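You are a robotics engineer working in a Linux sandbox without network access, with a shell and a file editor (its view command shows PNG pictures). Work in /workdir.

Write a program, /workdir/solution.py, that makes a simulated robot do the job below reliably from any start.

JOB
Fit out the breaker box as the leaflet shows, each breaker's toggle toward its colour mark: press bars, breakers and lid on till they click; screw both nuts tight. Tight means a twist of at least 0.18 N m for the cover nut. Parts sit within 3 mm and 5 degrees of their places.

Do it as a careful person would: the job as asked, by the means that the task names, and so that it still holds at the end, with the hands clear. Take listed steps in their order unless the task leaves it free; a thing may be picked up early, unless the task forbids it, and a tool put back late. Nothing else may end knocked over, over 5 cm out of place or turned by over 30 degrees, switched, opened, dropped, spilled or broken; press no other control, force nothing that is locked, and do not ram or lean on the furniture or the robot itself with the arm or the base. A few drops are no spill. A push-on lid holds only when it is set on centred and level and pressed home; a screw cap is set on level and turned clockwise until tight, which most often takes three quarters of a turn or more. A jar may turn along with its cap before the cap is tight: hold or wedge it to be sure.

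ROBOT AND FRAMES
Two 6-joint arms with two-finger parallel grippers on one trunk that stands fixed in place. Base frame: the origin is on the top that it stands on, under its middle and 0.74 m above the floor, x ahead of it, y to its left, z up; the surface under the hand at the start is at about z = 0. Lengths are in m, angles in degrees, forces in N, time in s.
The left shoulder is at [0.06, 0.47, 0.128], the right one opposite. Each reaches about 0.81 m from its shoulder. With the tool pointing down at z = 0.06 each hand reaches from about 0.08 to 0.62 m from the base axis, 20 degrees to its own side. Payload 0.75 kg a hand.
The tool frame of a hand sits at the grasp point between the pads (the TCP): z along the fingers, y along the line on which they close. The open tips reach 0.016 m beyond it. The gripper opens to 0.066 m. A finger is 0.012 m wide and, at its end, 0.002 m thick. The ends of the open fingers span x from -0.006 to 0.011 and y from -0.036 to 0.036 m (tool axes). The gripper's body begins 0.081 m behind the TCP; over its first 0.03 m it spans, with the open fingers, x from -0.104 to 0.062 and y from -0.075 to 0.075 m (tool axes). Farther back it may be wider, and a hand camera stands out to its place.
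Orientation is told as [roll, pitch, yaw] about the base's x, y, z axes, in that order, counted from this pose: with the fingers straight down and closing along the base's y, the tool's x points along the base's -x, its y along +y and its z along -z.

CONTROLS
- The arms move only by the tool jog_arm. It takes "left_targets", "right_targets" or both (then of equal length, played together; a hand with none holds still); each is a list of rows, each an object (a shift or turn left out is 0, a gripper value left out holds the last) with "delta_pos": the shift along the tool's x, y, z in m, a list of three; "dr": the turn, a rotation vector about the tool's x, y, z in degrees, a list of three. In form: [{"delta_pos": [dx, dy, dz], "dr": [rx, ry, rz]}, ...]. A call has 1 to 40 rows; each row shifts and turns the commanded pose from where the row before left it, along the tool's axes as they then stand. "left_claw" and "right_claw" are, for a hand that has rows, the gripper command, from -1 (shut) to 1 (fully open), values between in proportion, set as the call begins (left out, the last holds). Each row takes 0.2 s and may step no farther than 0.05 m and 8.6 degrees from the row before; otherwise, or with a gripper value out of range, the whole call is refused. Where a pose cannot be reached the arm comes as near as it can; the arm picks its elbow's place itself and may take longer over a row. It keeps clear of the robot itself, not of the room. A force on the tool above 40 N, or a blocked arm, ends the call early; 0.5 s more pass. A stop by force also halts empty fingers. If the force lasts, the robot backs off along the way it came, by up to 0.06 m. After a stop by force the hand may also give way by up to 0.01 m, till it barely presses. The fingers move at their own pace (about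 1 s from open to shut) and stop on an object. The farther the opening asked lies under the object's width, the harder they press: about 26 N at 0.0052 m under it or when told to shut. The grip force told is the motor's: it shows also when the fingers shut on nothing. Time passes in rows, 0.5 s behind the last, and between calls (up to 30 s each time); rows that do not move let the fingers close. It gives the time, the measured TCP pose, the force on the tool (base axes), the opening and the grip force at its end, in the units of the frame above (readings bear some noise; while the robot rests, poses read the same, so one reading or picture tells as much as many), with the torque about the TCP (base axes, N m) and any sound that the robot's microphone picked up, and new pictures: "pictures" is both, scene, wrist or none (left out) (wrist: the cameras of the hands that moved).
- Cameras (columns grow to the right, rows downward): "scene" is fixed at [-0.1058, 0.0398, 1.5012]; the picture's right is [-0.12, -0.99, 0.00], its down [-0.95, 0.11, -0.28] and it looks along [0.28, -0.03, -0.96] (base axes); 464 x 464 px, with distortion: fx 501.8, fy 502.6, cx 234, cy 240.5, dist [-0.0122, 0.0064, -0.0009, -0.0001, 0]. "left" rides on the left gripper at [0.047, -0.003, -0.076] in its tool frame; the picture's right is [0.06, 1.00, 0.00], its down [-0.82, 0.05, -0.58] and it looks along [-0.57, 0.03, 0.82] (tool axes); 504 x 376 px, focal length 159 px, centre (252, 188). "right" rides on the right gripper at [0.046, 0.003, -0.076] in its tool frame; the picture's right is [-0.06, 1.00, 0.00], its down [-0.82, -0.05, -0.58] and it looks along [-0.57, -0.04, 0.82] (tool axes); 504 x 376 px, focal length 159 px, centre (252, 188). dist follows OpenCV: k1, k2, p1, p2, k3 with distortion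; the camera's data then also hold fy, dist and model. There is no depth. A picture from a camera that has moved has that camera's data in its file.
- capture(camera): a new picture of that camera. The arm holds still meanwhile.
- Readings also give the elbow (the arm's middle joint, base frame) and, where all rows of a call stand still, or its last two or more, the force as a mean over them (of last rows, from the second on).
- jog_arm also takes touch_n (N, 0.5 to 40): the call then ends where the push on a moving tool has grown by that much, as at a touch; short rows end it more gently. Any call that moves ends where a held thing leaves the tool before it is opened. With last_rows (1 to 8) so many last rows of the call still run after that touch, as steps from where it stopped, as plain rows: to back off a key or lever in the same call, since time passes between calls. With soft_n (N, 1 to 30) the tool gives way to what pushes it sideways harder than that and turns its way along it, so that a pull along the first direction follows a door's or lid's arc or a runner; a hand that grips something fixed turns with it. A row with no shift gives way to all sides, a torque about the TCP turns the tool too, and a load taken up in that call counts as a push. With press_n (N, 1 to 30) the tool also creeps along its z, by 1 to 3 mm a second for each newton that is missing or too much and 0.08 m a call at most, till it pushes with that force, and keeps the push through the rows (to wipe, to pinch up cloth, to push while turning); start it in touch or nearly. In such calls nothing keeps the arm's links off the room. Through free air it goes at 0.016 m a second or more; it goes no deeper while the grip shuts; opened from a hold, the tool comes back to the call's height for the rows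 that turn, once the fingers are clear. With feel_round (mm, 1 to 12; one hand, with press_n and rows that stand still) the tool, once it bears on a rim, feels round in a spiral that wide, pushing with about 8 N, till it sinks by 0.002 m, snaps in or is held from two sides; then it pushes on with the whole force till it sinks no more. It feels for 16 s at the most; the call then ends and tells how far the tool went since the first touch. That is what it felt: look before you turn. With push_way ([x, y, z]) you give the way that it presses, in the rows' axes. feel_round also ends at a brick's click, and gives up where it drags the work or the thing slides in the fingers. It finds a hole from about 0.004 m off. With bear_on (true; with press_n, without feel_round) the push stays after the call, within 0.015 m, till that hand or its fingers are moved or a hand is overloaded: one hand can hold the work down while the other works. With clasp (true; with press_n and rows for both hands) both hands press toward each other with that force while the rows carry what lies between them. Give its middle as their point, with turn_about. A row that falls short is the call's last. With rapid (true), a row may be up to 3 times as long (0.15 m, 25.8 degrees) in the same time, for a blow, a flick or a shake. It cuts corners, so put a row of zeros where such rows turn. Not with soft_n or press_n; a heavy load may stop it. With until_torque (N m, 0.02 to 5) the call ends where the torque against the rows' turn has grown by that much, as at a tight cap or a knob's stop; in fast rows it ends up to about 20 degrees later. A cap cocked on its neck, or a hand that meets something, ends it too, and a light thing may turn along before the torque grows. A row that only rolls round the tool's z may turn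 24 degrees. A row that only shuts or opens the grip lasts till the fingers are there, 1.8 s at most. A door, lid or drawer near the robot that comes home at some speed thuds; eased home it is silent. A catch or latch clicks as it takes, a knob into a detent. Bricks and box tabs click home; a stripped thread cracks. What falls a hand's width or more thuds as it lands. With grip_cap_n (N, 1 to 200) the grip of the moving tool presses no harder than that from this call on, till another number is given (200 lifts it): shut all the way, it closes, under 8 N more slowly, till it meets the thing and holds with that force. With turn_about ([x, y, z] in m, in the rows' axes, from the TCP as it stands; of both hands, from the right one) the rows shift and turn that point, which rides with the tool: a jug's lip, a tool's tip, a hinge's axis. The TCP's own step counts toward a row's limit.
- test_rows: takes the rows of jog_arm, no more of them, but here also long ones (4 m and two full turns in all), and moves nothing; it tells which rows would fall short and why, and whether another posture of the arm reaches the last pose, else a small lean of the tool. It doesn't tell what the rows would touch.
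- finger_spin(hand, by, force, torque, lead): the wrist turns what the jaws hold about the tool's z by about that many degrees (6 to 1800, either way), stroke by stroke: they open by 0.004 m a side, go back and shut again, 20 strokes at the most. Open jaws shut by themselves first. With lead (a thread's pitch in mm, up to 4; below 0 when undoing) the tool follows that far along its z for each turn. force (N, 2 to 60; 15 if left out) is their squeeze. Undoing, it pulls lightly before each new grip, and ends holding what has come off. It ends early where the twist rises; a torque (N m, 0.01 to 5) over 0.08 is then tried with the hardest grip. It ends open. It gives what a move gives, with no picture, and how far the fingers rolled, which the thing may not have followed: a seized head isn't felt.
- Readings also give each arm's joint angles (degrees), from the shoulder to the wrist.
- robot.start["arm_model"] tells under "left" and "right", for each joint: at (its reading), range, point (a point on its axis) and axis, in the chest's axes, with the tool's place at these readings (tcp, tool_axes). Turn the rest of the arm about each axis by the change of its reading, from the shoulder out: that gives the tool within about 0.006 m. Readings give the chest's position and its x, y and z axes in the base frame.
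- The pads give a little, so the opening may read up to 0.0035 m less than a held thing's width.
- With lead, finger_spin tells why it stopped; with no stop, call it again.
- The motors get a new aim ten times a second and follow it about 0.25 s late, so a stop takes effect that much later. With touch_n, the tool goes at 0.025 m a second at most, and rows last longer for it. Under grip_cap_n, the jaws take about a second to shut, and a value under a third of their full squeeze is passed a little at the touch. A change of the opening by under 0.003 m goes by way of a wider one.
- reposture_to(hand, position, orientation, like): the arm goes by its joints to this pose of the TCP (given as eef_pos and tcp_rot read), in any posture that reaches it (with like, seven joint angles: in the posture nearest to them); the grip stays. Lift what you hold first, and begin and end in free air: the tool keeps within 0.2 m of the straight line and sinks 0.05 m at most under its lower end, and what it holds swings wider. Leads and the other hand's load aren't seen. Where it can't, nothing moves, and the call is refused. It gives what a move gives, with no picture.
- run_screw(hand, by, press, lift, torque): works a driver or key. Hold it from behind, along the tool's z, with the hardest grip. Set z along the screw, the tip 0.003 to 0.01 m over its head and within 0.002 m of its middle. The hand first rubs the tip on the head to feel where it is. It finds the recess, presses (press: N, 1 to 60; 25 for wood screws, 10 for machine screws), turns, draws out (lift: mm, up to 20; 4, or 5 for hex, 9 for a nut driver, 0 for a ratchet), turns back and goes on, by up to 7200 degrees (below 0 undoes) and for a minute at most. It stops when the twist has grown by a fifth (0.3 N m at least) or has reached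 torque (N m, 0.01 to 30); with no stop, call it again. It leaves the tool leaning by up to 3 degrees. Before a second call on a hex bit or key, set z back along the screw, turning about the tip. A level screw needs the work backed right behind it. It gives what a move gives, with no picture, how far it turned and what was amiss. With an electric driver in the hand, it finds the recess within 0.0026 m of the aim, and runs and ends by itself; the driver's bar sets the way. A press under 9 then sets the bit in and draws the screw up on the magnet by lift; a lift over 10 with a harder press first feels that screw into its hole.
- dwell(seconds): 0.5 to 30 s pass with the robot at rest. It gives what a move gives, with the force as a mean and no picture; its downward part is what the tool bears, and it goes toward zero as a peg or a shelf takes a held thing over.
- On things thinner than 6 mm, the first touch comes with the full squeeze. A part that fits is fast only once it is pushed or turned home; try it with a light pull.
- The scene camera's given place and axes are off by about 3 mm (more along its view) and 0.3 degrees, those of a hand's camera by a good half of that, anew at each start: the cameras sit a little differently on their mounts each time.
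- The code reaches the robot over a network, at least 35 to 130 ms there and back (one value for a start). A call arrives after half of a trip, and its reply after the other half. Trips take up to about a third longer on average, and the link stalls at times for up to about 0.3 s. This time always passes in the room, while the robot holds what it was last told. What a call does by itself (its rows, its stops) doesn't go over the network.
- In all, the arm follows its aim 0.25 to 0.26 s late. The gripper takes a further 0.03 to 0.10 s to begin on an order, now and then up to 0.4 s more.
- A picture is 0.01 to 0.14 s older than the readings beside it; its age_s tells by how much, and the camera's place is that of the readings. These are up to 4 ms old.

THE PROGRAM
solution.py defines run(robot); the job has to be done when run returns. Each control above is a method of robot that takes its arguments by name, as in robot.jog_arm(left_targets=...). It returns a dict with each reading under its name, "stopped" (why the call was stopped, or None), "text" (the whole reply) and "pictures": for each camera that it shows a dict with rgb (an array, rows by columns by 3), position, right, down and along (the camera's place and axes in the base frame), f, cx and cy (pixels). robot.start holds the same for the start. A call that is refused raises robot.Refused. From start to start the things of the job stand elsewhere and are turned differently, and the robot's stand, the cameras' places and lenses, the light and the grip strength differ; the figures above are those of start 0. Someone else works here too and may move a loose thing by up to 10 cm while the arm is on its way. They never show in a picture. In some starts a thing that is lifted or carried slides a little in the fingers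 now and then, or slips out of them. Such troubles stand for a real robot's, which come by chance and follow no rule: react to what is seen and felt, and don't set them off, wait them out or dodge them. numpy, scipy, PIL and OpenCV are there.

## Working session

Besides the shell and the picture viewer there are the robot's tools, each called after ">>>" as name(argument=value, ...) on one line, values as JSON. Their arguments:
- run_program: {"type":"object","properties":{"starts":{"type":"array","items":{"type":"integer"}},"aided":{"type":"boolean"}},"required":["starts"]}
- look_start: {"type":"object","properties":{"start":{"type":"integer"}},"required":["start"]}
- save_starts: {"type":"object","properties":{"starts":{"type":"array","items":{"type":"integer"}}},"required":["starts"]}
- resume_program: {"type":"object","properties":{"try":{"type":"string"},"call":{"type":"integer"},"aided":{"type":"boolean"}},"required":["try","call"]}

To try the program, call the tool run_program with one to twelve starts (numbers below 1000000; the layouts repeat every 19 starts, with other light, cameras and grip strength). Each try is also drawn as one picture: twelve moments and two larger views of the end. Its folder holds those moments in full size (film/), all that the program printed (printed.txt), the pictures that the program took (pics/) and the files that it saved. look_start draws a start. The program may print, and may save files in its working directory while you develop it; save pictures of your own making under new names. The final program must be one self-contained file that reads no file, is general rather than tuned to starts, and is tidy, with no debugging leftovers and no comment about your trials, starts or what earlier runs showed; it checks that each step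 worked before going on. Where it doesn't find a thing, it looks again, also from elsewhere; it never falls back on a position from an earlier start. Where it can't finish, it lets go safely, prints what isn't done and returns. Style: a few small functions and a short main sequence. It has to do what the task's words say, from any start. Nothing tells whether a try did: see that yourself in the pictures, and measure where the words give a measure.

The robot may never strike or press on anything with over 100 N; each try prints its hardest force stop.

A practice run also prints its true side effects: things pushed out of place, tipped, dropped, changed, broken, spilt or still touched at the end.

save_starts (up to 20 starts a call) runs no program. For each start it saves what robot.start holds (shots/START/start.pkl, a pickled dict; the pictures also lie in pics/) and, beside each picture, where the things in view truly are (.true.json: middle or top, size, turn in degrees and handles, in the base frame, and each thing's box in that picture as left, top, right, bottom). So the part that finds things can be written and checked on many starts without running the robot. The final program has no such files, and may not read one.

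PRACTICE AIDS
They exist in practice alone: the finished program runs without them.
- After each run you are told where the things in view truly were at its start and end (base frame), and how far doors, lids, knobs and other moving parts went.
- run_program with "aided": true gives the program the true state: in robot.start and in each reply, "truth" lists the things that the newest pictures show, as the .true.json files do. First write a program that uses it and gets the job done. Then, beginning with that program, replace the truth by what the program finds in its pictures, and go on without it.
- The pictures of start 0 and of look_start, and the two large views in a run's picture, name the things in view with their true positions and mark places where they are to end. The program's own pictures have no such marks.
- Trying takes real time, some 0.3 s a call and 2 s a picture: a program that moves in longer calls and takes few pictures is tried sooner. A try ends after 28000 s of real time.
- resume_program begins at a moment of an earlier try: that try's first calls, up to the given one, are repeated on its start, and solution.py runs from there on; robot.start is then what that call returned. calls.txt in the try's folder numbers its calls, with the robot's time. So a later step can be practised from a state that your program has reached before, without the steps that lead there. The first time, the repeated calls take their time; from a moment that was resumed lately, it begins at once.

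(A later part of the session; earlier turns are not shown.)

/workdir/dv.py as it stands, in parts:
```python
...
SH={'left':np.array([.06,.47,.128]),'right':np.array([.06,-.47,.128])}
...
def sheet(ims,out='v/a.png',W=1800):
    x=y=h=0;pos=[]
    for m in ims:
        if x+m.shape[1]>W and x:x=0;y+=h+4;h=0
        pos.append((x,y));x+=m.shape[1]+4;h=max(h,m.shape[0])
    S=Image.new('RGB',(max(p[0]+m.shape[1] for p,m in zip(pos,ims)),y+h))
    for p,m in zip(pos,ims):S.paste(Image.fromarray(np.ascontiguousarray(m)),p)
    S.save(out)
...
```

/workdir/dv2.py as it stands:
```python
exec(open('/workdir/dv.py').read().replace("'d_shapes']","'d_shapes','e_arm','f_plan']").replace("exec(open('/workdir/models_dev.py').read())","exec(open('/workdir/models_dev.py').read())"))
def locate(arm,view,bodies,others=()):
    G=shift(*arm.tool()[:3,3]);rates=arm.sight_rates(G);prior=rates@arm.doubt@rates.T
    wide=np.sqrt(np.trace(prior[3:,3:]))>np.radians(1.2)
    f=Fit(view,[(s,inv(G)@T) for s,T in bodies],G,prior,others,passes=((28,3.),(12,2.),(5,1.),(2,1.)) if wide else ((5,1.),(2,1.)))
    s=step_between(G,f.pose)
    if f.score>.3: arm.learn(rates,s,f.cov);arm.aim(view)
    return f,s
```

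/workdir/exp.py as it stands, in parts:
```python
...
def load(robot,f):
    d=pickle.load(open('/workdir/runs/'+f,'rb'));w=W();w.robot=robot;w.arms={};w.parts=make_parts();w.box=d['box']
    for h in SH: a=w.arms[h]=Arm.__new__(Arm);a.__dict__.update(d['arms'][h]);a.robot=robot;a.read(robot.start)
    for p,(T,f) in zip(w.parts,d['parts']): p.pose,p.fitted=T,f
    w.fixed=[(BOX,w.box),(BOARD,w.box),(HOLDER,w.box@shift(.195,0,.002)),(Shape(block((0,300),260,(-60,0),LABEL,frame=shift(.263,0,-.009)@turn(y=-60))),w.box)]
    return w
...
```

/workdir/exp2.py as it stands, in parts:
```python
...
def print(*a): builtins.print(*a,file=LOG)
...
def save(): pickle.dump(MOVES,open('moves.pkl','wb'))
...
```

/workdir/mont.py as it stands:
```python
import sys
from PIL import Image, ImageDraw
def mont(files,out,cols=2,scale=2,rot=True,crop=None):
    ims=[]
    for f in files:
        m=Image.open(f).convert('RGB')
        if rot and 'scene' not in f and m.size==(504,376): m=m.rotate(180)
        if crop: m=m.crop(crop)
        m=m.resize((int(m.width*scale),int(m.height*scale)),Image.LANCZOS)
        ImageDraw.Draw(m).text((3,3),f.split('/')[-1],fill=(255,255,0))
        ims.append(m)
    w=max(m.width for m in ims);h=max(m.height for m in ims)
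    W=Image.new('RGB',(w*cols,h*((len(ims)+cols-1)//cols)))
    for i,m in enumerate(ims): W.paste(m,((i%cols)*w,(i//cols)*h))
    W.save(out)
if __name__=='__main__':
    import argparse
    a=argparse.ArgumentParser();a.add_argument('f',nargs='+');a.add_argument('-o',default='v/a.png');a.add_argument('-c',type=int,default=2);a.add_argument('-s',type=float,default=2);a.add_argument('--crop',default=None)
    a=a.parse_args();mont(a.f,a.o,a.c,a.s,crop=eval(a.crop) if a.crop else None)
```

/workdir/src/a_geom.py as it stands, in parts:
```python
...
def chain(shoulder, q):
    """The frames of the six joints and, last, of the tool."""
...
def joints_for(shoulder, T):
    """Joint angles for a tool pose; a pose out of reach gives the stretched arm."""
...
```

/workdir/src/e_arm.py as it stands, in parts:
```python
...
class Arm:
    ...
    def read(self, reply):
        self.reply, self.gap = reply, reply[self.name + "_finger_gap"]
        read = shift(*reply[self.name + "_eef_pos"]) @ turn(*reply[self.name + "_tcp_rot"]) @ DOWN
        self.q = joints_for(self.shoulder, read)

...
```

```bash
cd /workdir && python3 mont.py $(for i in $(seq 0 18); do echo shots/$i/pics/000_scene.png; done) -c 5 -s 0.85 -o v/a.png; ls runs; python3 -c "
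from PIL import Image
for i in range(19): print(Image.open(f'shots/{i}/pics/000_scene.png').size,Image.open(f'shots/{i}/pics/000_left.png').size,end=' ')"
```

```text
002_start17
003_start11
004_start0
005_start0
006_start0
007_start0
008_start2
009_start2
010_start0
011_start0
011_start1
011_start2
011_start3
012_start0
012_start1
012_start2
012_start3
012_start4
012_start5
013_start0
013_start1
013_start2
013_start3
013_start4
013_start5
014_start0
014_start1
014_start2
014_start3
014_start4
014_start5
(464, 464) (504, 376) (464, 464) (504, 376) (464, 464) (504, 376) (464, 464) (504, 376) (464, 464) (504, 376) (464, 464) (504, 376) (464, 464) (504, 376) (464, 464) (504, 376) (464, 464) (504, 376) (464, 464) (504, 376) (464, 464) (504, 376) (464, 464) (504, 376) (464, 464) (504, 376) (464, 464) (504, 376) (464, 464) (504, 376) (464, 464) (504, 376) (464, 464) (504, 376) (464, 464) (504, 376) (464, 464) (504, 376) 
```

View /workdir/v/a.png

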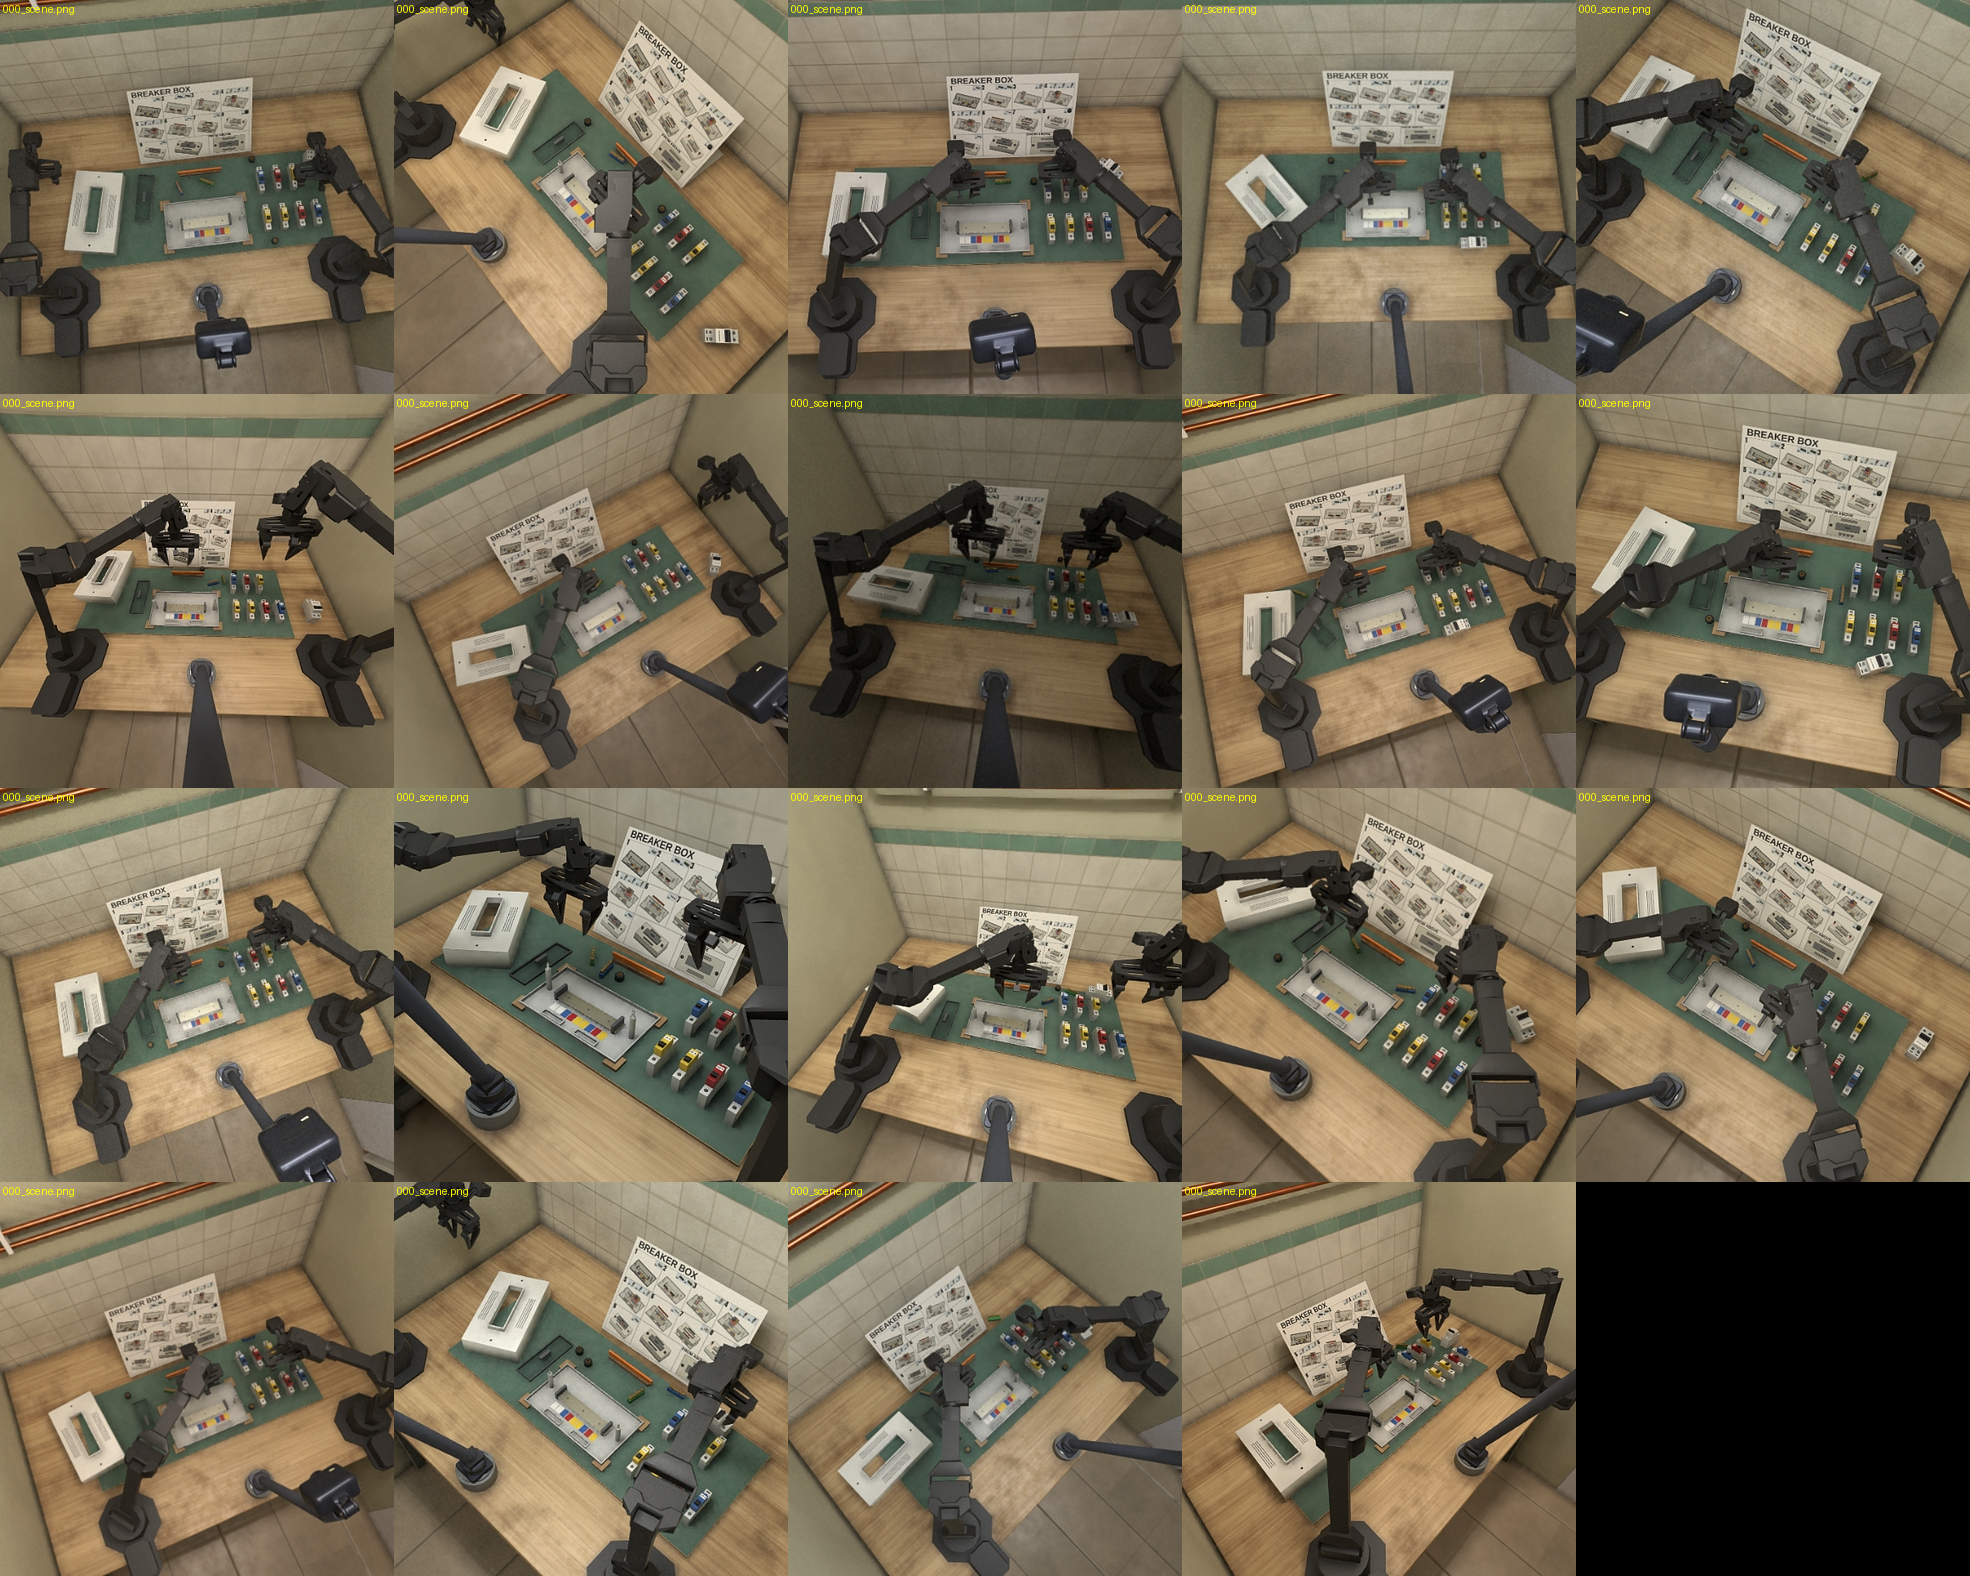

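```bash
cd /workdir && grep -h "heard" runs/01[234]*/log.txt | sed 's/ t[0-9.]*$//' | grep '\*\*' | sort | uniq -c; grep -h "stopped" runs/01[234]*/log.txt | grep '\*\*' | sort | uniq -c | head; cat > t20.py <<'E'
exec(open('dv2.py').read())
rows=[]
for f in sorted(glob.glob('runs/01[34]*/moves.pkl')):
    M=pickle.load(open(f,'rb'));C={};bad=set()
    for m in M:
        h=m['name'];sh=SH[h];A=chain(sh,m['q0']+m['play0']+m['strain0'])[-1];B=chain(sh,m['cmds'][-1])[-1]
        if h not in C: C[h]=A
        old=joints_for(sh,C[h]);C[h]=C[h]@inv(A)@B
        qc=joints_for(sh,C[h]);d=np.degrees(qc-m['q1'])
        if m['stopped'] or np.abs(d).max()>6: bad.add(h)
        if h in bad or m['touching']: continue
        prev=m['cmds'][-2] if len(m['cmds'])>1 else m['q0']+m['play0']
        r=np.hypot(*chain(np.zeros(3),m['q1'])[4][:2,3])
        rows.append(np.r_[len(rows),hash(f+h)%1000,r,d,np.degrees(m['cmds'][-1]-prev),np.degrees(m['q1']-m['q0']),np.degrees(m['q1']),len(m['cmds'])])
    print(f,len(M),bad)
R=np.array(rows);np.save('play.npy',R);print(len(R))
for j in range(6):
    for s in(1,-1):
        for lo,hi in((.05,.3),(.3,1),(1,9)):
            k=(s*R[:,9+j]>lo)&(s*R[:,9+j]<hi)&(s*R[:,15+j]>.5)
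            if k.sum()>8:
                c=np.polyfit(R[k,2]-.45,R[k,3+j],1);print(j,s,lo,k.sum(),'at .45: %.2f slope %.1f sd %.2f'%(c[1],c[0],np.std(R[k,3+j]-np.polyval(c,R[k,2]-.45))))
E
python3 t20.py
```

```text
     19       ** heard pop
     36       ** heard snap
      1       ** heard snap, pop
      1       ** stopped stopped in row 19 (right hand): the arm was blocked; the commanded pose is now the measured one
runs/013_start0/moves.pkl 217 set()
runs/013_start1/moves.pkl 152 {'left', 'right'}
runs/013_start2/moves.pkl 232 set()
runs/013_start3/moves.pkl 303 {'right'}
runs/013_start4/moves.pkl 205 {'left'}
runs/013_start5/moves.pkl 207 {'left', 'right'}
runs/014_start0/moves.pkl 111 set()
runs/014_start1/moves.pkl 105 {'left', 'right'}
runs/014_start2/moves.pkl 139 {'right'}
runs/014_start3/moves.pkl 145 {'right'}
runs/014_start4/moves.pkl 83 {'right', 'left'}
runs/014_start5/moves.pkl 88 set()
1316
1 1 0.05 53 at .45: 0.24 slope -2.8 sd 0.49
1 1 0.3 123 at .45: 0.38 slope -1.9 sd 0.38
1 1 1 80 at .45: 0.38 slope -1.3 sd 0.44
1 -1 0.05 33 at .45: -1.51 slope -9.0 sd 0.29
1 -1 0.3 123 at .45: -1.88 slope -5.4 sd 0.38
1 -1 1 10 at .45: -1.82 slope -6.5 sd 0.69
2 1 0.05 39 at .45: 0.26 slope 0.5 sd 0.58
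2 1 0.3 115 at .45: 0.50 slope 1.2 sd 0.36
2 1 1 200 at .45: 0.46 slope 1.2 sd 0.39
2 -1 0.3 115 at .45: -0.44 slope 3.4 sd 0.34
2 -1 1 95 at .45: -0.64 slope 1.9 sd 0.53
3 1 0.05 38 at .45: 0.32 slope 1.3 sd 0.35
3 1 0.3 35 at .45: 0.28 slope 1.4 sd 0.48
3 1 1 13 at .45: -0.14 slope 0.7 sd 0.68
3 -1 0.05 29 at .45: -0.31 slope -0.9 sd 0.49
3 -1 0.3 32 at .45: -0.30 slope -0.0 sd 0.53
3 -1 1 25 at .45: 0.28 slope 1.3 sd 0.31
4 1 0.3 49 at .45: 0.12 slope -2.7 sd 0.25
4 1 1 151 at .45: 0.29 slope -1.4 sd 0.31
4 -1 0.05 26 at .45: 0.01 slope 0.3 sd 0.56
4 -1 0.3 119 at .45: -0.35 slope -1.2 sd 0.30
4 -1 1 281 at .45: -0.34 slope -1.2 sd 0.34
5 1 0.05 30 at .45: 0.08 slope 0.3 sd 0.25
5 1 0.3 43 at .45: 0.18 slope 0.8 sd 0.31
5 1 1 10 at .45: -0.02 slope -0.7 sd 0.39
5 -1 0.05 33 at .45: -0.11 slope -0.7 sd 0.23
5 -1 0.3 42 at .45: -0.20 slope 0.5 sd 0.25
5 -1 1 17 at .45: -0.02 slope 0.4 sd 0.25
```

```bash
cd /workdir && cat > t21.py <<'E'
exec(open('dv2.py').read())
R=np.load('play.npy')
for g in np.unique(R[:,1]):
    S=R[R[:,1]==g]
    if len(S)<60: continue
    out=[]
    for j in (0,1,2,4):
      for s in(1,-1):
        k=(s*S[:,9+j]>.15)&(s*S[:,15+j]>.7)
        if k.sum()>5:
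            X=np.c_[np.ones(k.sum()),S[k,2]-.45];c=np.linalg.lstsq(X,S[k,3+j],rcond=None)[0];out.append('%5.2f%+5.1f(%.2f)'%(c[0],c[1],np.std(S[k,3+j]-X@c)))
        else: out.append(' '*16)
    print(len(S),' '.join(out))
g=[g for g in np.unique(R[:,1]) if (R[:,1]==g).sum()>150][0];S=R[R[:,1]==g]
for r in S[10:70]: print('r%.2f'%r[2],'play',r[3:9],'last',r[[9,10,11,13]],'moved',r[[15,16,17,19]],int(r[-1]))
E
python3 t21.py
```

```text
78                                                                      1.00 -1.7(0.29)  0.73-10.6(0.25)  0.12 -2.3(0.13) -0.77 +3.8(0.31)
191                                    0.05 -2.4(0.26) -1.97 -5.4(0.18)  0.25 -0.0(0.31) -0.70 +2.2(0.66)  0.38 -1.8(0.45) -0.07 -0.3(0.32)
85                                    0.39 +5.3(0.14)                   0.36 +1.5(0.24) -0.46 -0.2(0.22)  0.02 +1.5(0.19) -0.31 -0.4(0.18)
144                                    0.47 -0.4(0.63) -1.61 -2.8(0.20)  0.56 +0.5(0.45) -0.48 +3.5(0.40)  0.33 -2.6(0.22) -0.23 -0.7(0.36)
88                                    0.90 -2.1(0.28) -1.43 -7.3(0.34)  0.40 +2.4(0.20) -0.82 +2.0(0.22)  0.23 -1.7(0.17) -0.44 -1.9(0.19)
185                                    0.50 -3.7(0.30) -1.80 -6.4(0.25)  0.40 +1.4(0.40) -0.45 +2.3(0.28)  0.26 -1.7(0.20) -0.39 -0.9(0.30)
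r0.44 play [ 0.05  0.46  0.25 -0.21 -0.17  0.22] last [ 0.04  0.47  0.82 -1.29] moved [-0.    0.79  1.63 -2.63] 2
r0.44 play [ 0.05  0.5   0.49 -0.36 -0.38 -0.04] last [ 0.02  0.17  0.16 -0.26] moved [ 0.07  0.46  0.23 -0.6 ] 3
r0.44 play [ 0.12  0.42  0.48 -0.47 -0.38  0.06] last [0. 0. 0. 0.] moved [-0.07  0.08  0.01 -0.  ] 3
r0.44 play [ 0.07 -2.17 -0.56 -0.25  0.26  0.48] last [ 0.   -0.48 -0.77  1.25] moved [ 0.08 -1.4  -2.78  4.83] 4
r0.44 play [ 0.1  -1.99 -0.72 -0.27  0.38  0.4 ] last [-0.   -0.64 -1.66  2.29] moved [ 0.   -2.37 -4.45  6.65] 3
r0.51 play [-0.05 -0.9   1.23  0.6  -0.58 -0.33] last [ 0.    0.52  3.32 -3.82] moved [ 67.97  15.95 -21.07 -14.3 ] 25
r0.51 play [ 0.16 -1.98  0.77  0.64 -0.33  0.1 ] last [ 0.15 -1.12  0.08  0.06] moved [-0.06 -0.05  0.53 -0.18] 1
r0.51 play [ 0.14 -2.28  0.13  0.77 -0.6   0.11] last [ 0.06 -0.21 -0.66 -0.31] moved [ 0.08  0.08 -0.01 -0.03] 1
r0.51 play [ 0.   -2.47  0.14  0.59 -0.57  0.22] last [-0.12 -0.26 -0.11 -0.07] moved [ 0.01 -0.07 -0.13 -0.1 ] 1
r0.51 play [-0.1  -0.51  0.99  0.94 -0.58 -0.52] last [-0.09  0.83  1.02 -1.28] moved [-0.24  0.14  3.28 -3.89] 3
r0.51 play [ 0.19 -0.12  0.13  0.78 -0.68 -0.31] last [ 0.13  0.4  -0.38 -0.06] moved [ 0.05  0.8  -0.78 -0.03] 2
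r0.51 play [ 0.18 -0.23  0.42  0.61 -0.33 -0.25] last [-0.08 -0.07  0.25 -0.12] moved [-0.05  0.04 -0.07  0.07] 1
r0.51 play [ 0.05 -2.6  -0.17  0.74 -0.02 -0.19] last [ 0.12 -0.29 -0.56  0.93] moved [ 0.34  0.03 -0.81  1.73] 2
r0.51 play [-0.12 -2.55  0.53  0.86 -0.36 -0.56] last [-0.45 -0.12  1.7  -1.64] moved [-0.27 -0.16  0.99 -1.28] 1
r0.51 play [-0.08 -2.63 -0.15  0.71 -0.51 -0.49] last [-0.   -0.06 -0.71 -0.1 ] moved [-0.05  0.02 -0.03  0.06] 1
r0.51 play [-0.01 -2.67 -0.18  0.57 -0.36 -0.09] last [ 0.04 -0.04 -0.12 -0.06] moved [-0.02 -0.01 -0.09 -0.21] 1
r0.51 play [ 0.12 -0.36  0.43  0.59 -0.25 -0.22] last [-0.04 -0.08 -0.25  0.15] moved [-0.03 -0.06  0.11 -0.15] 1
r0.51 play [ 0.07 -0.4   0.48  0.71 -0.54 -0.21] last [0. 0. 0. 0.] moved [ 0.05  0.04 -0.04  0.28] 3
r0.51 play [-0.03 -2.57 -0.23  0.61 -0.13 -0.06] last [-0.   -0.28 -1.2   1.48] moved [ 0.02 -1.53 -4.26  5.83] 4
r0.51 play [-0.01 -2.33 -0.15  0.59 -0.14 -0.06] last [0. 0. 0. 0.] moved [-0.02 -0.25 -0.08  0.01] 3
r0.41 play [-0.06  0.35  0.62 -0.07 -0.54 -0.18] last [-0.    1.16  3.19 -4.34] moved [-30.78 -20.37  29.89  -0.23] 31
r0.41 play [ 0.18  0.19  0.33  0.17  0.04 -0.07] last [ 0.51  2.04  2.87 -4.23] moved [ 0.28  2.23  3.13 -4.81] 1
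r0.41 play [ 0.25 -1.2   0.13  0.32 -0.11  0.08] last [ 0.16 -1.39 -0.17  0.04] moved [ 0.09 -0.01  0.04  0.18] 1
r0.41 play [ 0.23 -1.5  -0.32  0.17 -0.06  0.1 ] last [ 0.08 -0.27 -0.45 -0.16] moved [ 0.1   0.03 -0.   -0.2 ] 1
r0.41 play [-0.04  0.48  0.4   0.33 -0.27 -0.11] last [-0.04  0.6   0.69 -1.27] moved [ 0.21  1.03  1.69 -2.79] 2
r0.41 play [ 0.07  0.2   0.46  0.22 -0.36 -0.01] last [-0.12  0.27  0.1  -0.3 ] moved [-0.34  0.82  0.38 -0.76] 2
r0.41 play [ 0.14  0.18  0.5   0.18 -0.09  0.07] last [0. 0. 0. 0.] moved [-0.07  0.02 -0.04 -0.27] 3
r0.42 play [ 0.1  -1.81 -0.53  0.31  0.03  0.12] last [ 0.   -0.51 -0.78  1.29] moved [ 0.02 -1.77 -2.68  5.13] 4
r0.42 play [ 0.08 -1.88 -0.46  0.37 -0.03 -0.06] last [ 0.   -0.67 -1.68  2.35] moved [-0.   -2.27 -4.71  7.03] 3
r0.53 play [-0.14 -1.93  0.41  0.52 -0.32 -0.33] last [ 0.   -1.    6.07 -5.07] moved [ 32.02  24.2  -43.95  18.05] 15
r0.53 play [-0.24  0.02  0.01  0.72 -0.07 -0.24] last [-0.4   2.5   0.99 -0.97] moved [-0.27  0.57  1.34 -1.19] 1
r0.53 play [-0.16 -0.1   0.31  0.69 -0.26 -0.03] last [-0.02  0.25  1.06 -1.3 ] moved [ -0.15   0.79  10.76 -11.47] 8
r0.53 play [ 0.24 -0.07 -0.7   0.46 -0.07  0.21] last [ 0.46  0.82 -1.76  0.24] moved [ 0.06  0.79 -0.77  0.05] 1
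r0.53 play [ 0.16 -0.18  0.03  0.53 -0.12  0.07] last [-0.05  0.07 -0.22  0.05] moved [-0.01  0.01 -0.02  0.01] 1
r0.53 play [ 0.12 -0.19  0.05  0.65  0.13 -0.01] last [0. 0. 0. 0.] moved [ 0.05  0.01 -0.02 -0.25] 3
r0.53 play [ 0.01 -2.22 -1.19  0.69  0.54 -0.05] last [ 0.   -0.15 -1.4   1.56] moved [ 0.04 -1.12 -4.49  5.59] 4
r0.53 play [-0.   -2.22 -0.55  0.62  0.08 -0.03] last [0. 0. 0. 0.] moved [ 0.02 -0.   -0.65  0.46] 3
r0.22 play [-0.11  0.52  0.33  0.34 -0.11 -0.5 ] last [-0.    1.67  3.61 -5.27] moved [-35.44 -60.23  78.28 -18.37] 18
r0.23 play [ 0.16  0.59  0.4   0.29  0.   -0.2 ] last [ 0.84  3.13  3.26 -5.22] moved [ 0.62  3.06  3.2  -5.34] 1
r0.23 play [ 0.06  0.63  0.36  0.22 -0.14 -0.03] last [-0.06  0.77  0.69 -1.38] moved [-0.08  2.17  2.34 -4.3 ] 3
r0.23 play [ 0.31  0.6   0.46  0.13 -0.25  0.32] last [-0.    0.33  0.19 -0.5 ] moved [-0.24  0.68  0.48 -1.08] 2
r0.23 play [0.28 0.54 0.26 0.15 0.01 0.35] last [0. 0. 0. 0.] moved [ 0.04  0.06  0.2  -0.26] 3
r0.23 play [ 0.07 -1.12 -0.53  0.28  0.29 -0.35] last [ 0.   -0.77 -0.95  1.72] moved [ 0.17 -2.57 -3.53  6.96] 4
r0.23 play [ 0.11 -1.06 -0.65  0.14  0.31  0.02] last [-0.   -0.95 -1.93  2.88] moved [-0.08 -3.39 -5.38  8.82] 3
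r0.51 play [-0.01 -1.93  1.05  0.63 -0.78 -0.08] last [ 0.   -0.46  4.89 -4.43] moved [ 34.22  54.62 -76.14  19.72] 17
r0.51 play [-0.24 -0.33  0.84  0.9  -0.23 -0.22] last [-0.29  2.32  2.04 -1.76] moved [-0.03  0.77  2.18 -2.27] 1
r0.51 play [-0.11 -2.64  0.87  0.54 -0.57 -0.12] last [-0.14 -2.29  0.12  0.23] moved [-0.3   0.01  0.13  0.55] 1
r0.51 play [-0.05 -2.94  0.6   0.54 -0.68 -0.1 ] last [ 0.02 -0.2  -1.03 -0.2 ] moved [-0.05  0.08 -0.74 -0.11] 1
r0.51 play [ 0.11 -0.1   0.54  0.58 -0.44 -0.18] last [ 0.02  0.27  1.06 -1.3 ] moved [  0.09   0.52  10.74 -11.43] 8
r0.52 play [ 0.23  0.06 -0.95  0.68  0.12  0.18] last [ 0.08  0.61 -0.44  0.06] moved [ 0.06  1.05 -0.1  -0.47] 2
r0.52 play [ 0.32 -0.18 -0.67  0.5   0.05  0.35] last [ 0.09  0.16 -0.77  0.49] moved [-0.    0.4  -1.05  0.56] 1
r0.52 play [ 0.25 -2.1   0.3   0.54 -0.03  0.28] last [ 0.05 -1.91  0.81  0.17] moved [ 0.11 -0.01 -0.11  0.23] 1
r0.52 play [ 0.12 -2.21  0.4   0.51  0.07  0.31] last [-0.12 -0.11  0.08  0.12] moved [ 0.   -0.   -0.01  0.02] 1
r0.52 play [ 0.05 -2.23  0.39  0.5  -0.15  0.05] last [-0.08 -0.06  0.08  0.06] moved [-0.01 -0.04  0.09  0.29] 1
r0.52 play [ 0.15 -0.22  0.08  0.6  -0.24  0.1 ] last [ 0.08  0.03 -0.25  0.1 ] moved [-0.04  0.09  0.03  0.  ] 1
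r0.52 play [ 0.09 -0.18 -0.03  0.72  0.09 -0.01] last [0. 0. 0. 0.] moved [ 0.06 -0.04  0.11 -0.33] 3
r0.52 play [ 0.03 -2.39 -0.61  0.76  0.11 -0.25] last [ 0.   -0.24 -1.27  1.51] moved [-0.01 -1.16 -4.55  5.81] 4
r0.52 play [ 0.02 -2.29 -0.12  0.65 -0.2  -0.22] last [0. 0. 0. 0.] moved [ 0.01 -0.1  -0.49  0.31] 3
r0.31 play [-0.08  0.34  0.75  0.58 -0.35 -0.35] last [-0.    1.58  3.25 -4.83] moved [-15.16 -40.6   56.71 -16.9 ] 13
r0.31 play [ 0.14  0.33  0.78  0.51 -0.58 -0.12] last [ 0.42  2.57  2.98 -4.77] moved [ 0.27  2.62  2.92 -4.55] 1
```

```bash
cd /workdir && grep -E "plan|peck|heard|seated|truth|push|down" runs/013_start0/log.txt | cut -c1-170 | head -90
```

```text
main breaker block plan right cost 1.2 lean 10 width 0.045 yaw -90
    peck 0 1 [-0.2 -0.1  6.8] [0.  0.1 0.1] -> [2.1 1.1 4.9] [ 0.6 -0.2 -0.1] [ 5.  7. 15.]
    peck 1 1 [0.  0.8 6.2] [0.3 0.1 0.3] -> [-1.   0.3  1.4] [ 0.1 -0.   0. ] [2. 3. 6.]
      ** heard snap t85.8
    down [-1.1  0.4  0.3] [ 0.1  0.2 -0. ] [ 3.  4. 11.]
   seated 0.64 [0.2 0.1 0.3] [ 0.1 -0.4  0.1]
   truth [-1.  0.] [0.017, 0.091] -90.0 0 OK
twenty amp breaker plan right cost 2.3 lean 0 width 0.045 yaw 90
      ** heard snap t117.7
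    peck 0 1 [ 0.  -0.4  5.5] [-0.   0.2  0. ] -> [-0.   0.5 -0.1] [ 0.  -0.1 -0. ] [ 1. -2.  4.]
      ** heard pop t120.1
      ** heard snap t121.5
   seated 0.53 [ 0.1 -0.6  0.1] [-1.   0.2 -0.1]
   truth [-1.  1.] [0.017, 0.091] -90.0 0 OK
ten amp breaker plan right cost 2.2 lean 0 width 0.045 yaw 90
      ** heard pop t149.8
    peck 0 0 [-0.9 -1.   6.6] [-0.4  0.2 -0.2] -> [0.4 0.9 1.1] [ 0.1 -0.2 -0.2] [1. 2. 6.]
      ** heard snap t152.3
   seated 0.50 [ 0.2 -0.4 -0. ] [-0.9  0.  -0.3]
   truth [-1.  1.] [0.017, 0.091] -90.0 0 OK
sixteen amp breaker plan right cost 2.2 lean 0 width 0.045 yaw 90
      ** heard pop t179.4
      ** heard snap t183.5
    peck 0 0 [-0.6 -0.2  5.5] [-0.2  0.2 -0. ] -> [0.2 0.4 0.1] [ 0.2 -0.2  0.1] [2. 6. 8.]
   seated 0.46 [0.1 0.  0.1] [-0.2  0.1 -0.1]
   truth [-1.  1.] [0.017, 0.091] -90.0 0 OK
sixteen amp breaker plan right cost 2.2 lean 0 width 0.045 yaw 90
    peck 0 1 [-0.5 -0.4  5.6] [-0.2  0.2 -0.2] -> [0.3 0.7 1.7] [ 0.2 -0.1  0.3] [-0. -1.  0.]
    down [0.2 1.1 1. ] [ 0.1 -0.1  0.1] [-1. -4.  4.]
      ** heard snap t220.0
    push 10 [0.4 0.7 0.1] [-0.1 -0.  -0. ] [ -6. -13.   7.]
   seated 0.46 [0.2 0.  0.1] [-0.3  0.  -0.1]
   truth [-1.  1.] [0.017, 0.091] -90.0 0 OK
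twenty amp breaker plan right cost 2.2 lean 0 width 0.045 yaw 90
      ** heard pop t249.8
    peck 0 0 [-1.3 -1.1  5.2] [-0.   0.1 -0.1] -> [0.1 0.8 1.3] [ 0.2 -0.  -0.1] [-0.  2.  2.]
   seated 0.49 [ 0.3 -0.2  1. ] [-1.1 -0.  -0.2]
   truth [-1.  1.] [0.018, 0.092] -90.0 0 OK
ten amp breaker plan right cost 2.2 lean 0 width 0.045 yaw 90
    peck 0 1 [-0.2  0.1  6.6] [-0.1 -0.   0.1] -> [0.5 0.3 0.8] [ 0.1 -0.1 -0. ] [-1.  1.  5.]
    down [0.5 0.6 0.5] [ 0.2 -0.1 -0. ] [-0.  1.  7.]
      ** heard snap t286.6
    push 10 [ 0.1 -0.  -0.2] [-0.2  0.1 -0. ] [ -6. -10.   7.]
      ** heard pop t289.0
   seated 0.47 [ 0.2 -0.3  0. ] [-0.6 -0.   0. ]
   truth [-1.  1.] [0.017, 0.091] -90.0 0 OK
sixteen amp breaker plan right cost 2.2 lean 0 width 0.045 yaw 90
    peck 0 1 [ 0.2 -0.   6. ] [-0.1  0.   0.1] -> [ 0.1 -0.2  1. ] [ 0.1 -0.2 -0.3] [1. 2. 6.]
      ** heard snap t320.8
    down [0.2 0.1 0.1] [ 0.1 -0.2 -0.3] [-1. -2.  7.]
   seated 0.45 [0.1 0.2 0.3] [ 0.1  0.1 -0.2]
   truth [-1.  1.] [0.017, 0.091] -90.0 0 OK
busbar comb plan right cost 6.3 lean 10 width 0.006 yaw -90
    peck 0 1 [-0.1  0.4 12.4] [-0.   0.3  0.1] -> [0.2 1.3 3. ] [-0.1  0.   0.1] [1. 2. 2.]
    down [0.6 2.5 0.5] [ 0.2 -0.1  0.1] [ 1.  1. 15.]
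    push 10 [0.5 2.7 0.5] [-0.3  0.4  0.1] [ -6. -12.  11.]
      ** heard pop t358.1
    push 15 [0.4 3.1 0.3] [-0.  -0.1  0.1] [2. 4. 9.]
   seated 0.20 [ 2.1 -0.3  0.5] [ 1.3 -2.5 -0.1]
   truth [0. 2.] [0.052, 0.077] -90.0 1 OK
```

```bash
cd /workdir && awk '/breaker box cover plan/,0' runs/013_start4/log.txt | cut -c1-200 | grep -v spin | head -70; tail -5 runs/013_start4/printed.txt | cut -c1-600; ls runs/013_start4 | head -20
```

```text
breaker box cover plan left cost 0.1 lean 0 width 0.0524 yaw -90
   fit 0.82 n1117 [-2.2 -0.2  0.1] [-0.   0.1 -0.4]
   at [ 0.4  0.5 -0.2] [-0.1 -0.2  0. ]
   shut t199.5 F [-0.4, 1.3, 8.2] gap 0.0518 33.0 {}
   lifted t202.0 F [0.9, 0.1, -6.6] gap 0.0518 33.5 {}
   held 0.78 n1287 [0.2 0.3 0. ] [ 0.1 -0.  -0.1]
   box 0.25 n442 [-0.3  0.1 -0. ] [ 0.  0. -0.]
   held 0.76 n1269 [ 0. -0.  0.] [-0.  0.  0.]
   box 0.10 n364 [-0.   0.2 -0.1] [ 0.  0. -0.]
   held 0.76 n1287 [-0.  0. -0.] [-0.  0.  0.]
    peck 0 1 [ 0.3 -0.4 18.8] [-0.2  0.1 -0.2] -> [-1.2  1.5 14.7] [-0.   0.1  0. ] [-1.  3. -1.]
    down [-1.1  1.3  0.9] [-0.1 -0.  -0. ] [ 2. -4.  3.]
    push 8 [-1.2  1.3  0.5] [-0.   0.1 -0. ] [-2.  7.  6.]
   box 0.09 n287 [-0.2  0.3 -0.3] [ 0.1  0.  -0. ]
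   seated 0.77 [-1.3  1.4  0.7] [0.  0.2 0.1]
   truth [-2.  2.] [0.023, 0.096] -90.0 0 OK
== dump p11 clock 225.3
cover nut plan left cost 3.6 lean 0 width 0.025 yaw 30
   fit 0.42 n77 [-0.4  0.2  0.4] [-1.   0.5  0.8]
   at [-0.3  0.3 -0.7] [-0.1 -0.   0.1]
   shut t235.1 F [-1.8, 2.0, 3.0] gap 0.0239 33.5 {}
   lifted t237.6 F [-0.9, 0.2, -5.0] gap 0.0239 33.2 {}
   held 0.47 n70 [ 0.3  0.6 -0.6] [-0.1  0.8 -0. ]
   box 0.17 n59 [-0.4  0.2 -0.3] [ 0.   0.1 -0. ]
   held 0.37 n69 [-0.1 -0.  -0. ] [-0.  0.  0.]
   box 0.20 n62 [-0.6  0.3 -0.5] [ 0.1  0.1 -0.1]
   held 0.39 n69 [ 0. -0.  0.] [ 0.  0. -0.]
    peck 0 1 [-0.5  0.2 16.7] [0.1 0.  0.1] -> [-0.1  0.1 10.1] [ 0.1 -0.  -0.5] [-0. -1.  4.]
    down [ 0.6 -0.5  6.4] [-0.5 -0.1 -1.3] [-2.  4. 28.]
    push 5 [ 1.  -0.8  5.9] [-0.7 -0.2 -1.3] [-4.  5. 23.]
   box 0.09 n309 [-0.4  0.  -0.2] [ 0.   0.1 -0. ]
   seated 0.50 [-1.3 -0.3  0.1] [-0.2 -0.8 -0.3]
   truth [-1.  0.] [0.081, 0.101] 87.0 0 OK
== dump p12 clock 444.7
cover nut plan left cost 5.2 lean 0 width 0.025 yaw 60
   fit 0.36 n73 [-0.4  0.1  0.4] [-0.8  0.1 -0.2]
   at [-0.7  0.6 -2.2] [0.  0.3 0.3]
   shut t457.6 F [1.0, -1.0, 7.1] gap 0.0239 32.8 {}
   lifted t460.2 F [-0.1, 0.3, -4.9] gap 0.0238 32.8 {}
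   held 0.34 n70 [0.5 1.  0.2] [-0.3  0.  -0. ]
   box 0.51 n68 [-0.2  0.3 -0.2] [ 0.  0. -0.]
   held 0.37 n70 [-0.1  0.1  0.1] [-0.1  0.1 -0. ]
   box 0.47 n75 [ 0.  -0.1  0. ] [ 0.  0. -0.]
   held 0.39 n70 [0.1 0.  0. ] [-0.  0. -0.]
    peck 0 1 [ 0.2 -0.4 15.7] [ 0.   0.2 -0.3] -> [ 0.6 -0.6 14. ] [-0.2 -0.  -0.1] [  8. -17.   2.]
      more [ 0.8 -1.1  7.8] [ 0.5  0.  -0. ] [-6. 15. -2.]
    down [ 0.9 -1.6  7.7] [-0.3 -0.1  0.2] [  5. -13.   7.]
    push 5 [ 0.7 -1.8  7.5] [-0.5 -0.1 -0.1] [-0. -2. 17.]
   box 0.25 n269 [-0.  -0.6  0.3] [-0.2  0.  -0. ]
   seated 0.59 [-0.2  0.9  0.4] [-0.7 -0.3 -0.1]
   truth [-1.  0.] [0.086, 0.106] -21.0 0 OK
== dump p13 clock 511.9
window lid plan left cost 0.3 lean 0 width 0.012 yaw -90
   fit 0.29 n367 [-0.3 -0.2 -1.6] [ 0.1 -0.4  0.4]
   at [ 0.6 -0.4  2.6] [-0.  -0.2  0.2]
   shut t528.0 F [-1.6, 0.9, 21.4] gap 0.0109 32.5 {}
   lifted t530.5 F [0.4, 1.3, -6.3] gap 0.0109 33.2 {}
   held 0.43 n372 [-0.3 -0.4  2.2] [-0.1  0.5 -0.2]
   box 0.03 n173 [-0.4  0.1 -0.2] [ 0.   0.1 -0. ]
   held 0.60 n373 [-0.  -0.1 -0.1] [ 0.   0.4 -0.1]
   box 0.01 n175 [ 0. -0.  0.] [-0. -0.  0.]
   held 0.44 n373 [-0.  0.  0.] [ 0.   0.2 -0. ]
    peck 0 1 [ 0.1 -0.5  7.2] [-0.   0.1 -0. ] -> [ 0.2 -0.4  2.5] [-0.1 -0.2 -0.1] [-1. -1.  4.]
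    down [ 0.2 -0.6  1.9] [-0.2 -0.2  0.1] [ 1. -2. 12.]
    push 10 [ 0.3 -0.8  1.7] [ 0.1 -0.1  0.1] [-4.  9. 10.]
      ** heard snap t543.9
    push 15 [ 0.4 -1.   0.7] [ 0.1 -0.1  0.1] [ 0. -2. 25.]
   box 0.05 n247 [ 0.  -0.2  0.1] [-0. -0.  0.]
   seated 0.58 [0.5 1.  2.4] [-1.1 -0.1 -0. ]
   truth [0. 0.] [0.088, 0.111] 90.0 0 OK
cal.pkl
calls.txt
film
film.png
log.txt
moves.pkl
p0.pkl
p1.pkl
p11.pkl
p12.pkl
p13.pkl
p14.pkl
pics
printed.txt
solution.py
v_0_again0.pkl
v_0_again1.pkl
v_0_before.pkl
v_0_hover.pkl
v_0_in.pkl
```

```bash
cd /workdir && grep -l "was blocked" runs/01[234]*/log.txt; grep -B6 -A4 "was blocked" runs/01[234]*/log.txt | cut -c1-220; grep -A22 "twist test" runs/014_start4/log.txt | cut -c1-120; grep -E "spin|nut " runs/014_start4/log.txt | cut -c1-330; head -c 1500 runs/014_start4/calls.txt
```

```text
runs/014_start4/log.txt
runs/014_start4/log.txt-   box 0.61 n1227 [ 3.7 -1.3 -2.7] [-1.4 -0.6  3.4]
runs/014_start4/log.txt-   box 0.67 n911 [-2.7 -2.6 -0.9] [-0.2  0.2  0.1]
runs/014_start4/log.txt-   box 0.66 n997 [ 1.2  0.8 -0.1] [ 0. -0.  0.]
runs/014_start4/log.txt-   box 0.72 n1288 [ 1.  -0.2  0.1] [-0.  0. -0.]
runs/014_start4/log.txt:      ** stopped stopped in row 19 (right hand): the arm was blocked; the commanded pose is now the measured one
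runs/014_start4/log.txt-   box 0.58 n1303 [-3.3 -1.9  2.2] [-0.3 -0.7  1.8]
runs/014_start4/log.txt-   box 0.59 n917 [ 1.6  3.4 -1.3] [ 0.1 -0.2  0. ]
runs/014_start4/log.txt-   box 0.58 n1046 [ 0.9 -0.4  0.3] [ 0.  -0.1  0.1]
runs/014_start4/log.txt-   box 0.65 n1112 [-0.8  0.  -0.1] [ 0.   0.1 -0.1]
    twist test
       0 0.1 [0.4, 0.02, 0.27]  105.0
       1 2.2 [0.13, 0.27, 0.36]  
       2 5.7 [0.25, 0.12, 0.33]  
       3 8.8 [0.34, 0.17, 0.41]  97.0
       4 11.5 [0.32, 0.21, 0.47]  
       5 14.3 [0.35, 0.15, 0.48]  
       6 17.1 [0.39, 0.24, 0.58]  89.0
       7 19.6 [0.41, 0.27, 0.71]  
       8 22.5 [0.44, 0.24, 0.7]  
       9 26.0 [0.23, 0.33, 0.61]  81.0
       10 28.9 [0.12, 0.41, 0.56]  
       11 31.7 [0.12, 0.33, 0.55]  
       12 34.5 [0.05, 0.4, 0.57]  73.0
       13 37.1 [0.06, 0.63, 0.62]  
       14 40.4 [0.25, 0.52, 0.62]  
       15 43.0 [0.17, 0.71, 0.75]  65.0
cover nut plan left cost 6.0 lean 0 width 0.025 yaw 60
   fit 0.36 n74 [ 0.2 -1.4  0.3] [-0.8 -0.1  0.2]
   at [-0.1  0.6 -2.1] [-0.   0.  -0.2]
   shut t550.6 F [-1.8, 3.2, 4.0] gap 0.0239 32.6 {'stops so far': 1}
   lifted t553.1 F [-0.2, -0.5, -5.1] gap 0.0239 33.3 {'stops so far': 1}
   held 0.35 n71 [0.  0.7 0.2] [-0.2  0.   0. ]
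cover nut plan left cost 4.3 lean 0 width 0.025 yaw 30
   nut 0.55 [ 0.1 -1.1 -0.4] [ 0.1 -0.   0. ] (array([ 0.,  0., 10.]), [0.086, 0.106], -89.0, 0)
    spin [ 1.9  0.8 -3.1] [   2.2   -1.7 -149.3] 146.49920336696061 [-0.04, 0.07, -0.03] 0.0654 {'clock': 185.0, 'stops so far': 1, 'fingers rolled': 458.0, 'strokes': 4} (array([ 0., -1., 10.]), [0.086, 0.106], -180.0, 0)
    spin [ 1.3 -1.8  2.2] [   3.2   -1.7 -158.5] 154.85848620265074 [0.16, 0.04, 0.04] 0.0658 {'clock': 271.0, 'stops so far': 1, 'fingers rolled': 289.0, 'strokes': 4} (array([ 1., -1.,  9.]), [0.085, 0.105], -154.0, 0)
    spin [-2.4  0.7 -1.1] [   2.9   -1.  -165.3] 161.42897993077898 [0.0, -0.01, 0.0] 0.0586 {'clock': 335.3, 'stops so far': 1, 'fingers rolled': 720.0, 'strokes': 5} (array([-1., -1.,  7.]), [0.083, 0.103], -151.0, 0)
    spin [-2.3 -1.6  6.2] [  1.8  -1.4 -92. ] 87.66353948151568 [0.01, -0.1, -0.04] 0.066 {'clock': 399.2, 'stops so far': 1, 'fingers rolled': 284.0, 'strokes': 4} (array([1., 0., 6.]), [0.082, 0.102], -120.0, 0)
    spin [12.   4.7 16.2] [  3.7  -2.3 -95.8] 92.44416382104414 [0.11, 0.04, 0.01] 0.0 {'stopped': 'the grip shut on nothing', 'clock': 510.4, 'stops so far': 1, 'fingers rolled': 584.0, 'strokes': 5} (array([-1., -2.,  4.]), [0.08, 0.1], 106.0, 0)
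cover nut plan left cost 6.0 lean 0 width 0.025 yaw 60
   nut 0.58 [-0.5  0.2  0.1] [-0.1  0.1 -0. ] (array([-1.,  0., 10.]), [0.086, 0.106], -91.0, 0)
    spin [-0.3  3.6 -1.6] [   0.9    0.6 -149.1] 146.23669445819226 [0.21, -0.14, 0.04] 0.0232 {'stopped': 'the arm has no room for the strokes', 'clock': 621.4, 'stops so far': 1, 'fingers rolled': 258.0, 'strokes': 6} (array([-1., -2., 10.]), [0.086, 0.106], 14.0, 0)
    spin [ 2.4 -1.6  3.8] [  -1.1   -1.4 -155.9] 152.3370427860697 [-0.14, 0.14, -0.01] 0.0394 {'clock': 691.1, 'stops so far': 1, 'fingers rolled': 520.0, 'strokes': 8} (array([ 1., -1.,  9.]), [0.085, 0.105], -137.0, 0)
    spin [-0.3 -2.5  2.4] [  -1.5   -2.  -158.9] 155.56604343954572 [0.17, -0.05, 0.01] 0.0595 {'clock': 759.4, 'stops so far': 1, 'fingers rolled': 696.0, 'strokes': 6} (array([-1., -2.,  7.]), [0.083, 0.103], -116.0, 0)
    spin [ 0.2 -1.5  2.2] [  -1.8   -1.8 -161.1] 157.60418759676134 [0.21, -0.02, 0.0] 0.0366 {'clock': 822.0, 'stops so far': 1, 'fingers rolled': 758.0, 'strokes': 6} (array([-1., -2.,  5.]), [0.081, 0.101], -154.0, 0)
    spin [ 0.  -0.8  0.4] [ -1.6  -0.  -75.1] 71.61730661932407 [-0.03, -0.03, 0.0] 0.0391 {'stopped': 'the twist at the wrist rose to the torque asked for', 'clock': 854.8, 'stops so far': 1, 'fingers rolled': 139.0, 'strokes': 4} (array([ 0., -1.,  4.]), [0.08, 0.1], 100.0, 0)
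1 3.0 s jog_arm
2 6.2 s jog_arm
3 10.7 s jog_arm
4 10.8 s capture
5 15.0 s jog_arm
6 15.1 s capture
7 21.8 s jog_arm
8 21.8 s capture
9 25.9 s jog_arm
10 25.9 s capture
11 30.4 s jog_arm
12 33.9 s jog_arm
13 34.0 s capture
14 38.2 s jog_arm
15 38.2 s capture
16 44.9 s jog_arm
17 45.0 s capture
18 49.1 s jog_arm
19 49.1 s capture
20 53.7 s jog_arm
21 53.7 s capture
22 54.8 s jog_arm
23 55.9 s jog_arm
24 56.7 s jog_arm
25 58.2 s jog_arm
26 59.6 s jog_arm
27 60.7 s jog_arm
28 60.8 s capture
29 65.5 s jog_arm
30 65.6 s capture
31 66.5 s jog_arm
32 67.3 s jog_arm
33 68.1 s jog_arm
34 70.1 s jog_arm
35 70.3 s capture
36 71.7 s jog_arm
37 73.2 s jog_arm
38 75.8 s jog_arm
39 77.3 s jog_arm
40 77.4 s capture
41 78.2 s jog_arm
42 80.6 s jog_arm
43 81.9 s jog_arm
44 83.3 s jog_arm
45 83.3 s capture
46 83.6 s capture
47 88.2 s jog_arm
48 88.3 s capture
49 89.6 s jog_arm
50 90.8 s jog_arm
51 91.7 s jog_arm
52 93.3 s jog_arm
53 94.7 s jog_arm
54 95.8 s jog_arm
55 95.9 s capture
56 99.5 s jog_arm
57 99.5 s capture
58 100.9 s jog_arm
59 101.7 s jog_arm
60 103.8 s jog_arm
61 105.2 s jog_arm
62 106.6 s jog_arm
63 110.7 s jog_arm
64 110.8 s capture
65 110.9 s capture
66 111.7 s jog_arm
67 112.4 s jog_arm
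68 113.2 s jog_arm
69 114.7 s jog_arm
70 115.7 s jog_arm
71 116.4 s jog_arm
72 185.0 s finger_spin
73 185.0 s capture
74 271.0 s finger_spin
75 271.0 s capture
76 335.3 s finger_spin
77 335.4 s capture
78 399.2 s finger_spin
79 399.3 s capture
80 510.4 s finger_spin
81 510.4 s capture
82 513.1 
```

```bash
cd /workdir && python3 mont.py runs/014_start4/film/*.png -c 4 -s 0.9 -o v/b.png 2>&1 | tail -1; ls runs/014_start4/film | head -20; cat > t22.py <<'E'
exec(open('dv2.py').read())
ims=[]
for f in ['013_start4/v_14_before','013_start4/v_12_before','013_start4/v_12_over','013_start4/v_14_left','013_start0/v_10_before','013_start0/v_10_left']:
    d=pickle.load(open(f'runs/{f}.pkl','rb'));ims.append(cv2.resize(d['view']['rgb'][::-1,::-1],None,fx=1.25,fy=1.25,interpolation=cv2.INTER_CUBIC))
sheet(ims,W=1900)
E
python3 t22.py
```

```text
00_0s.png
01_30s.png
02_60s.png
03_84s.png
04_107s.png
05_271s.png
06_399s.png
07_519s.png
08_533s.png
09_621s.png
10_759s.png
11_858s.png
```

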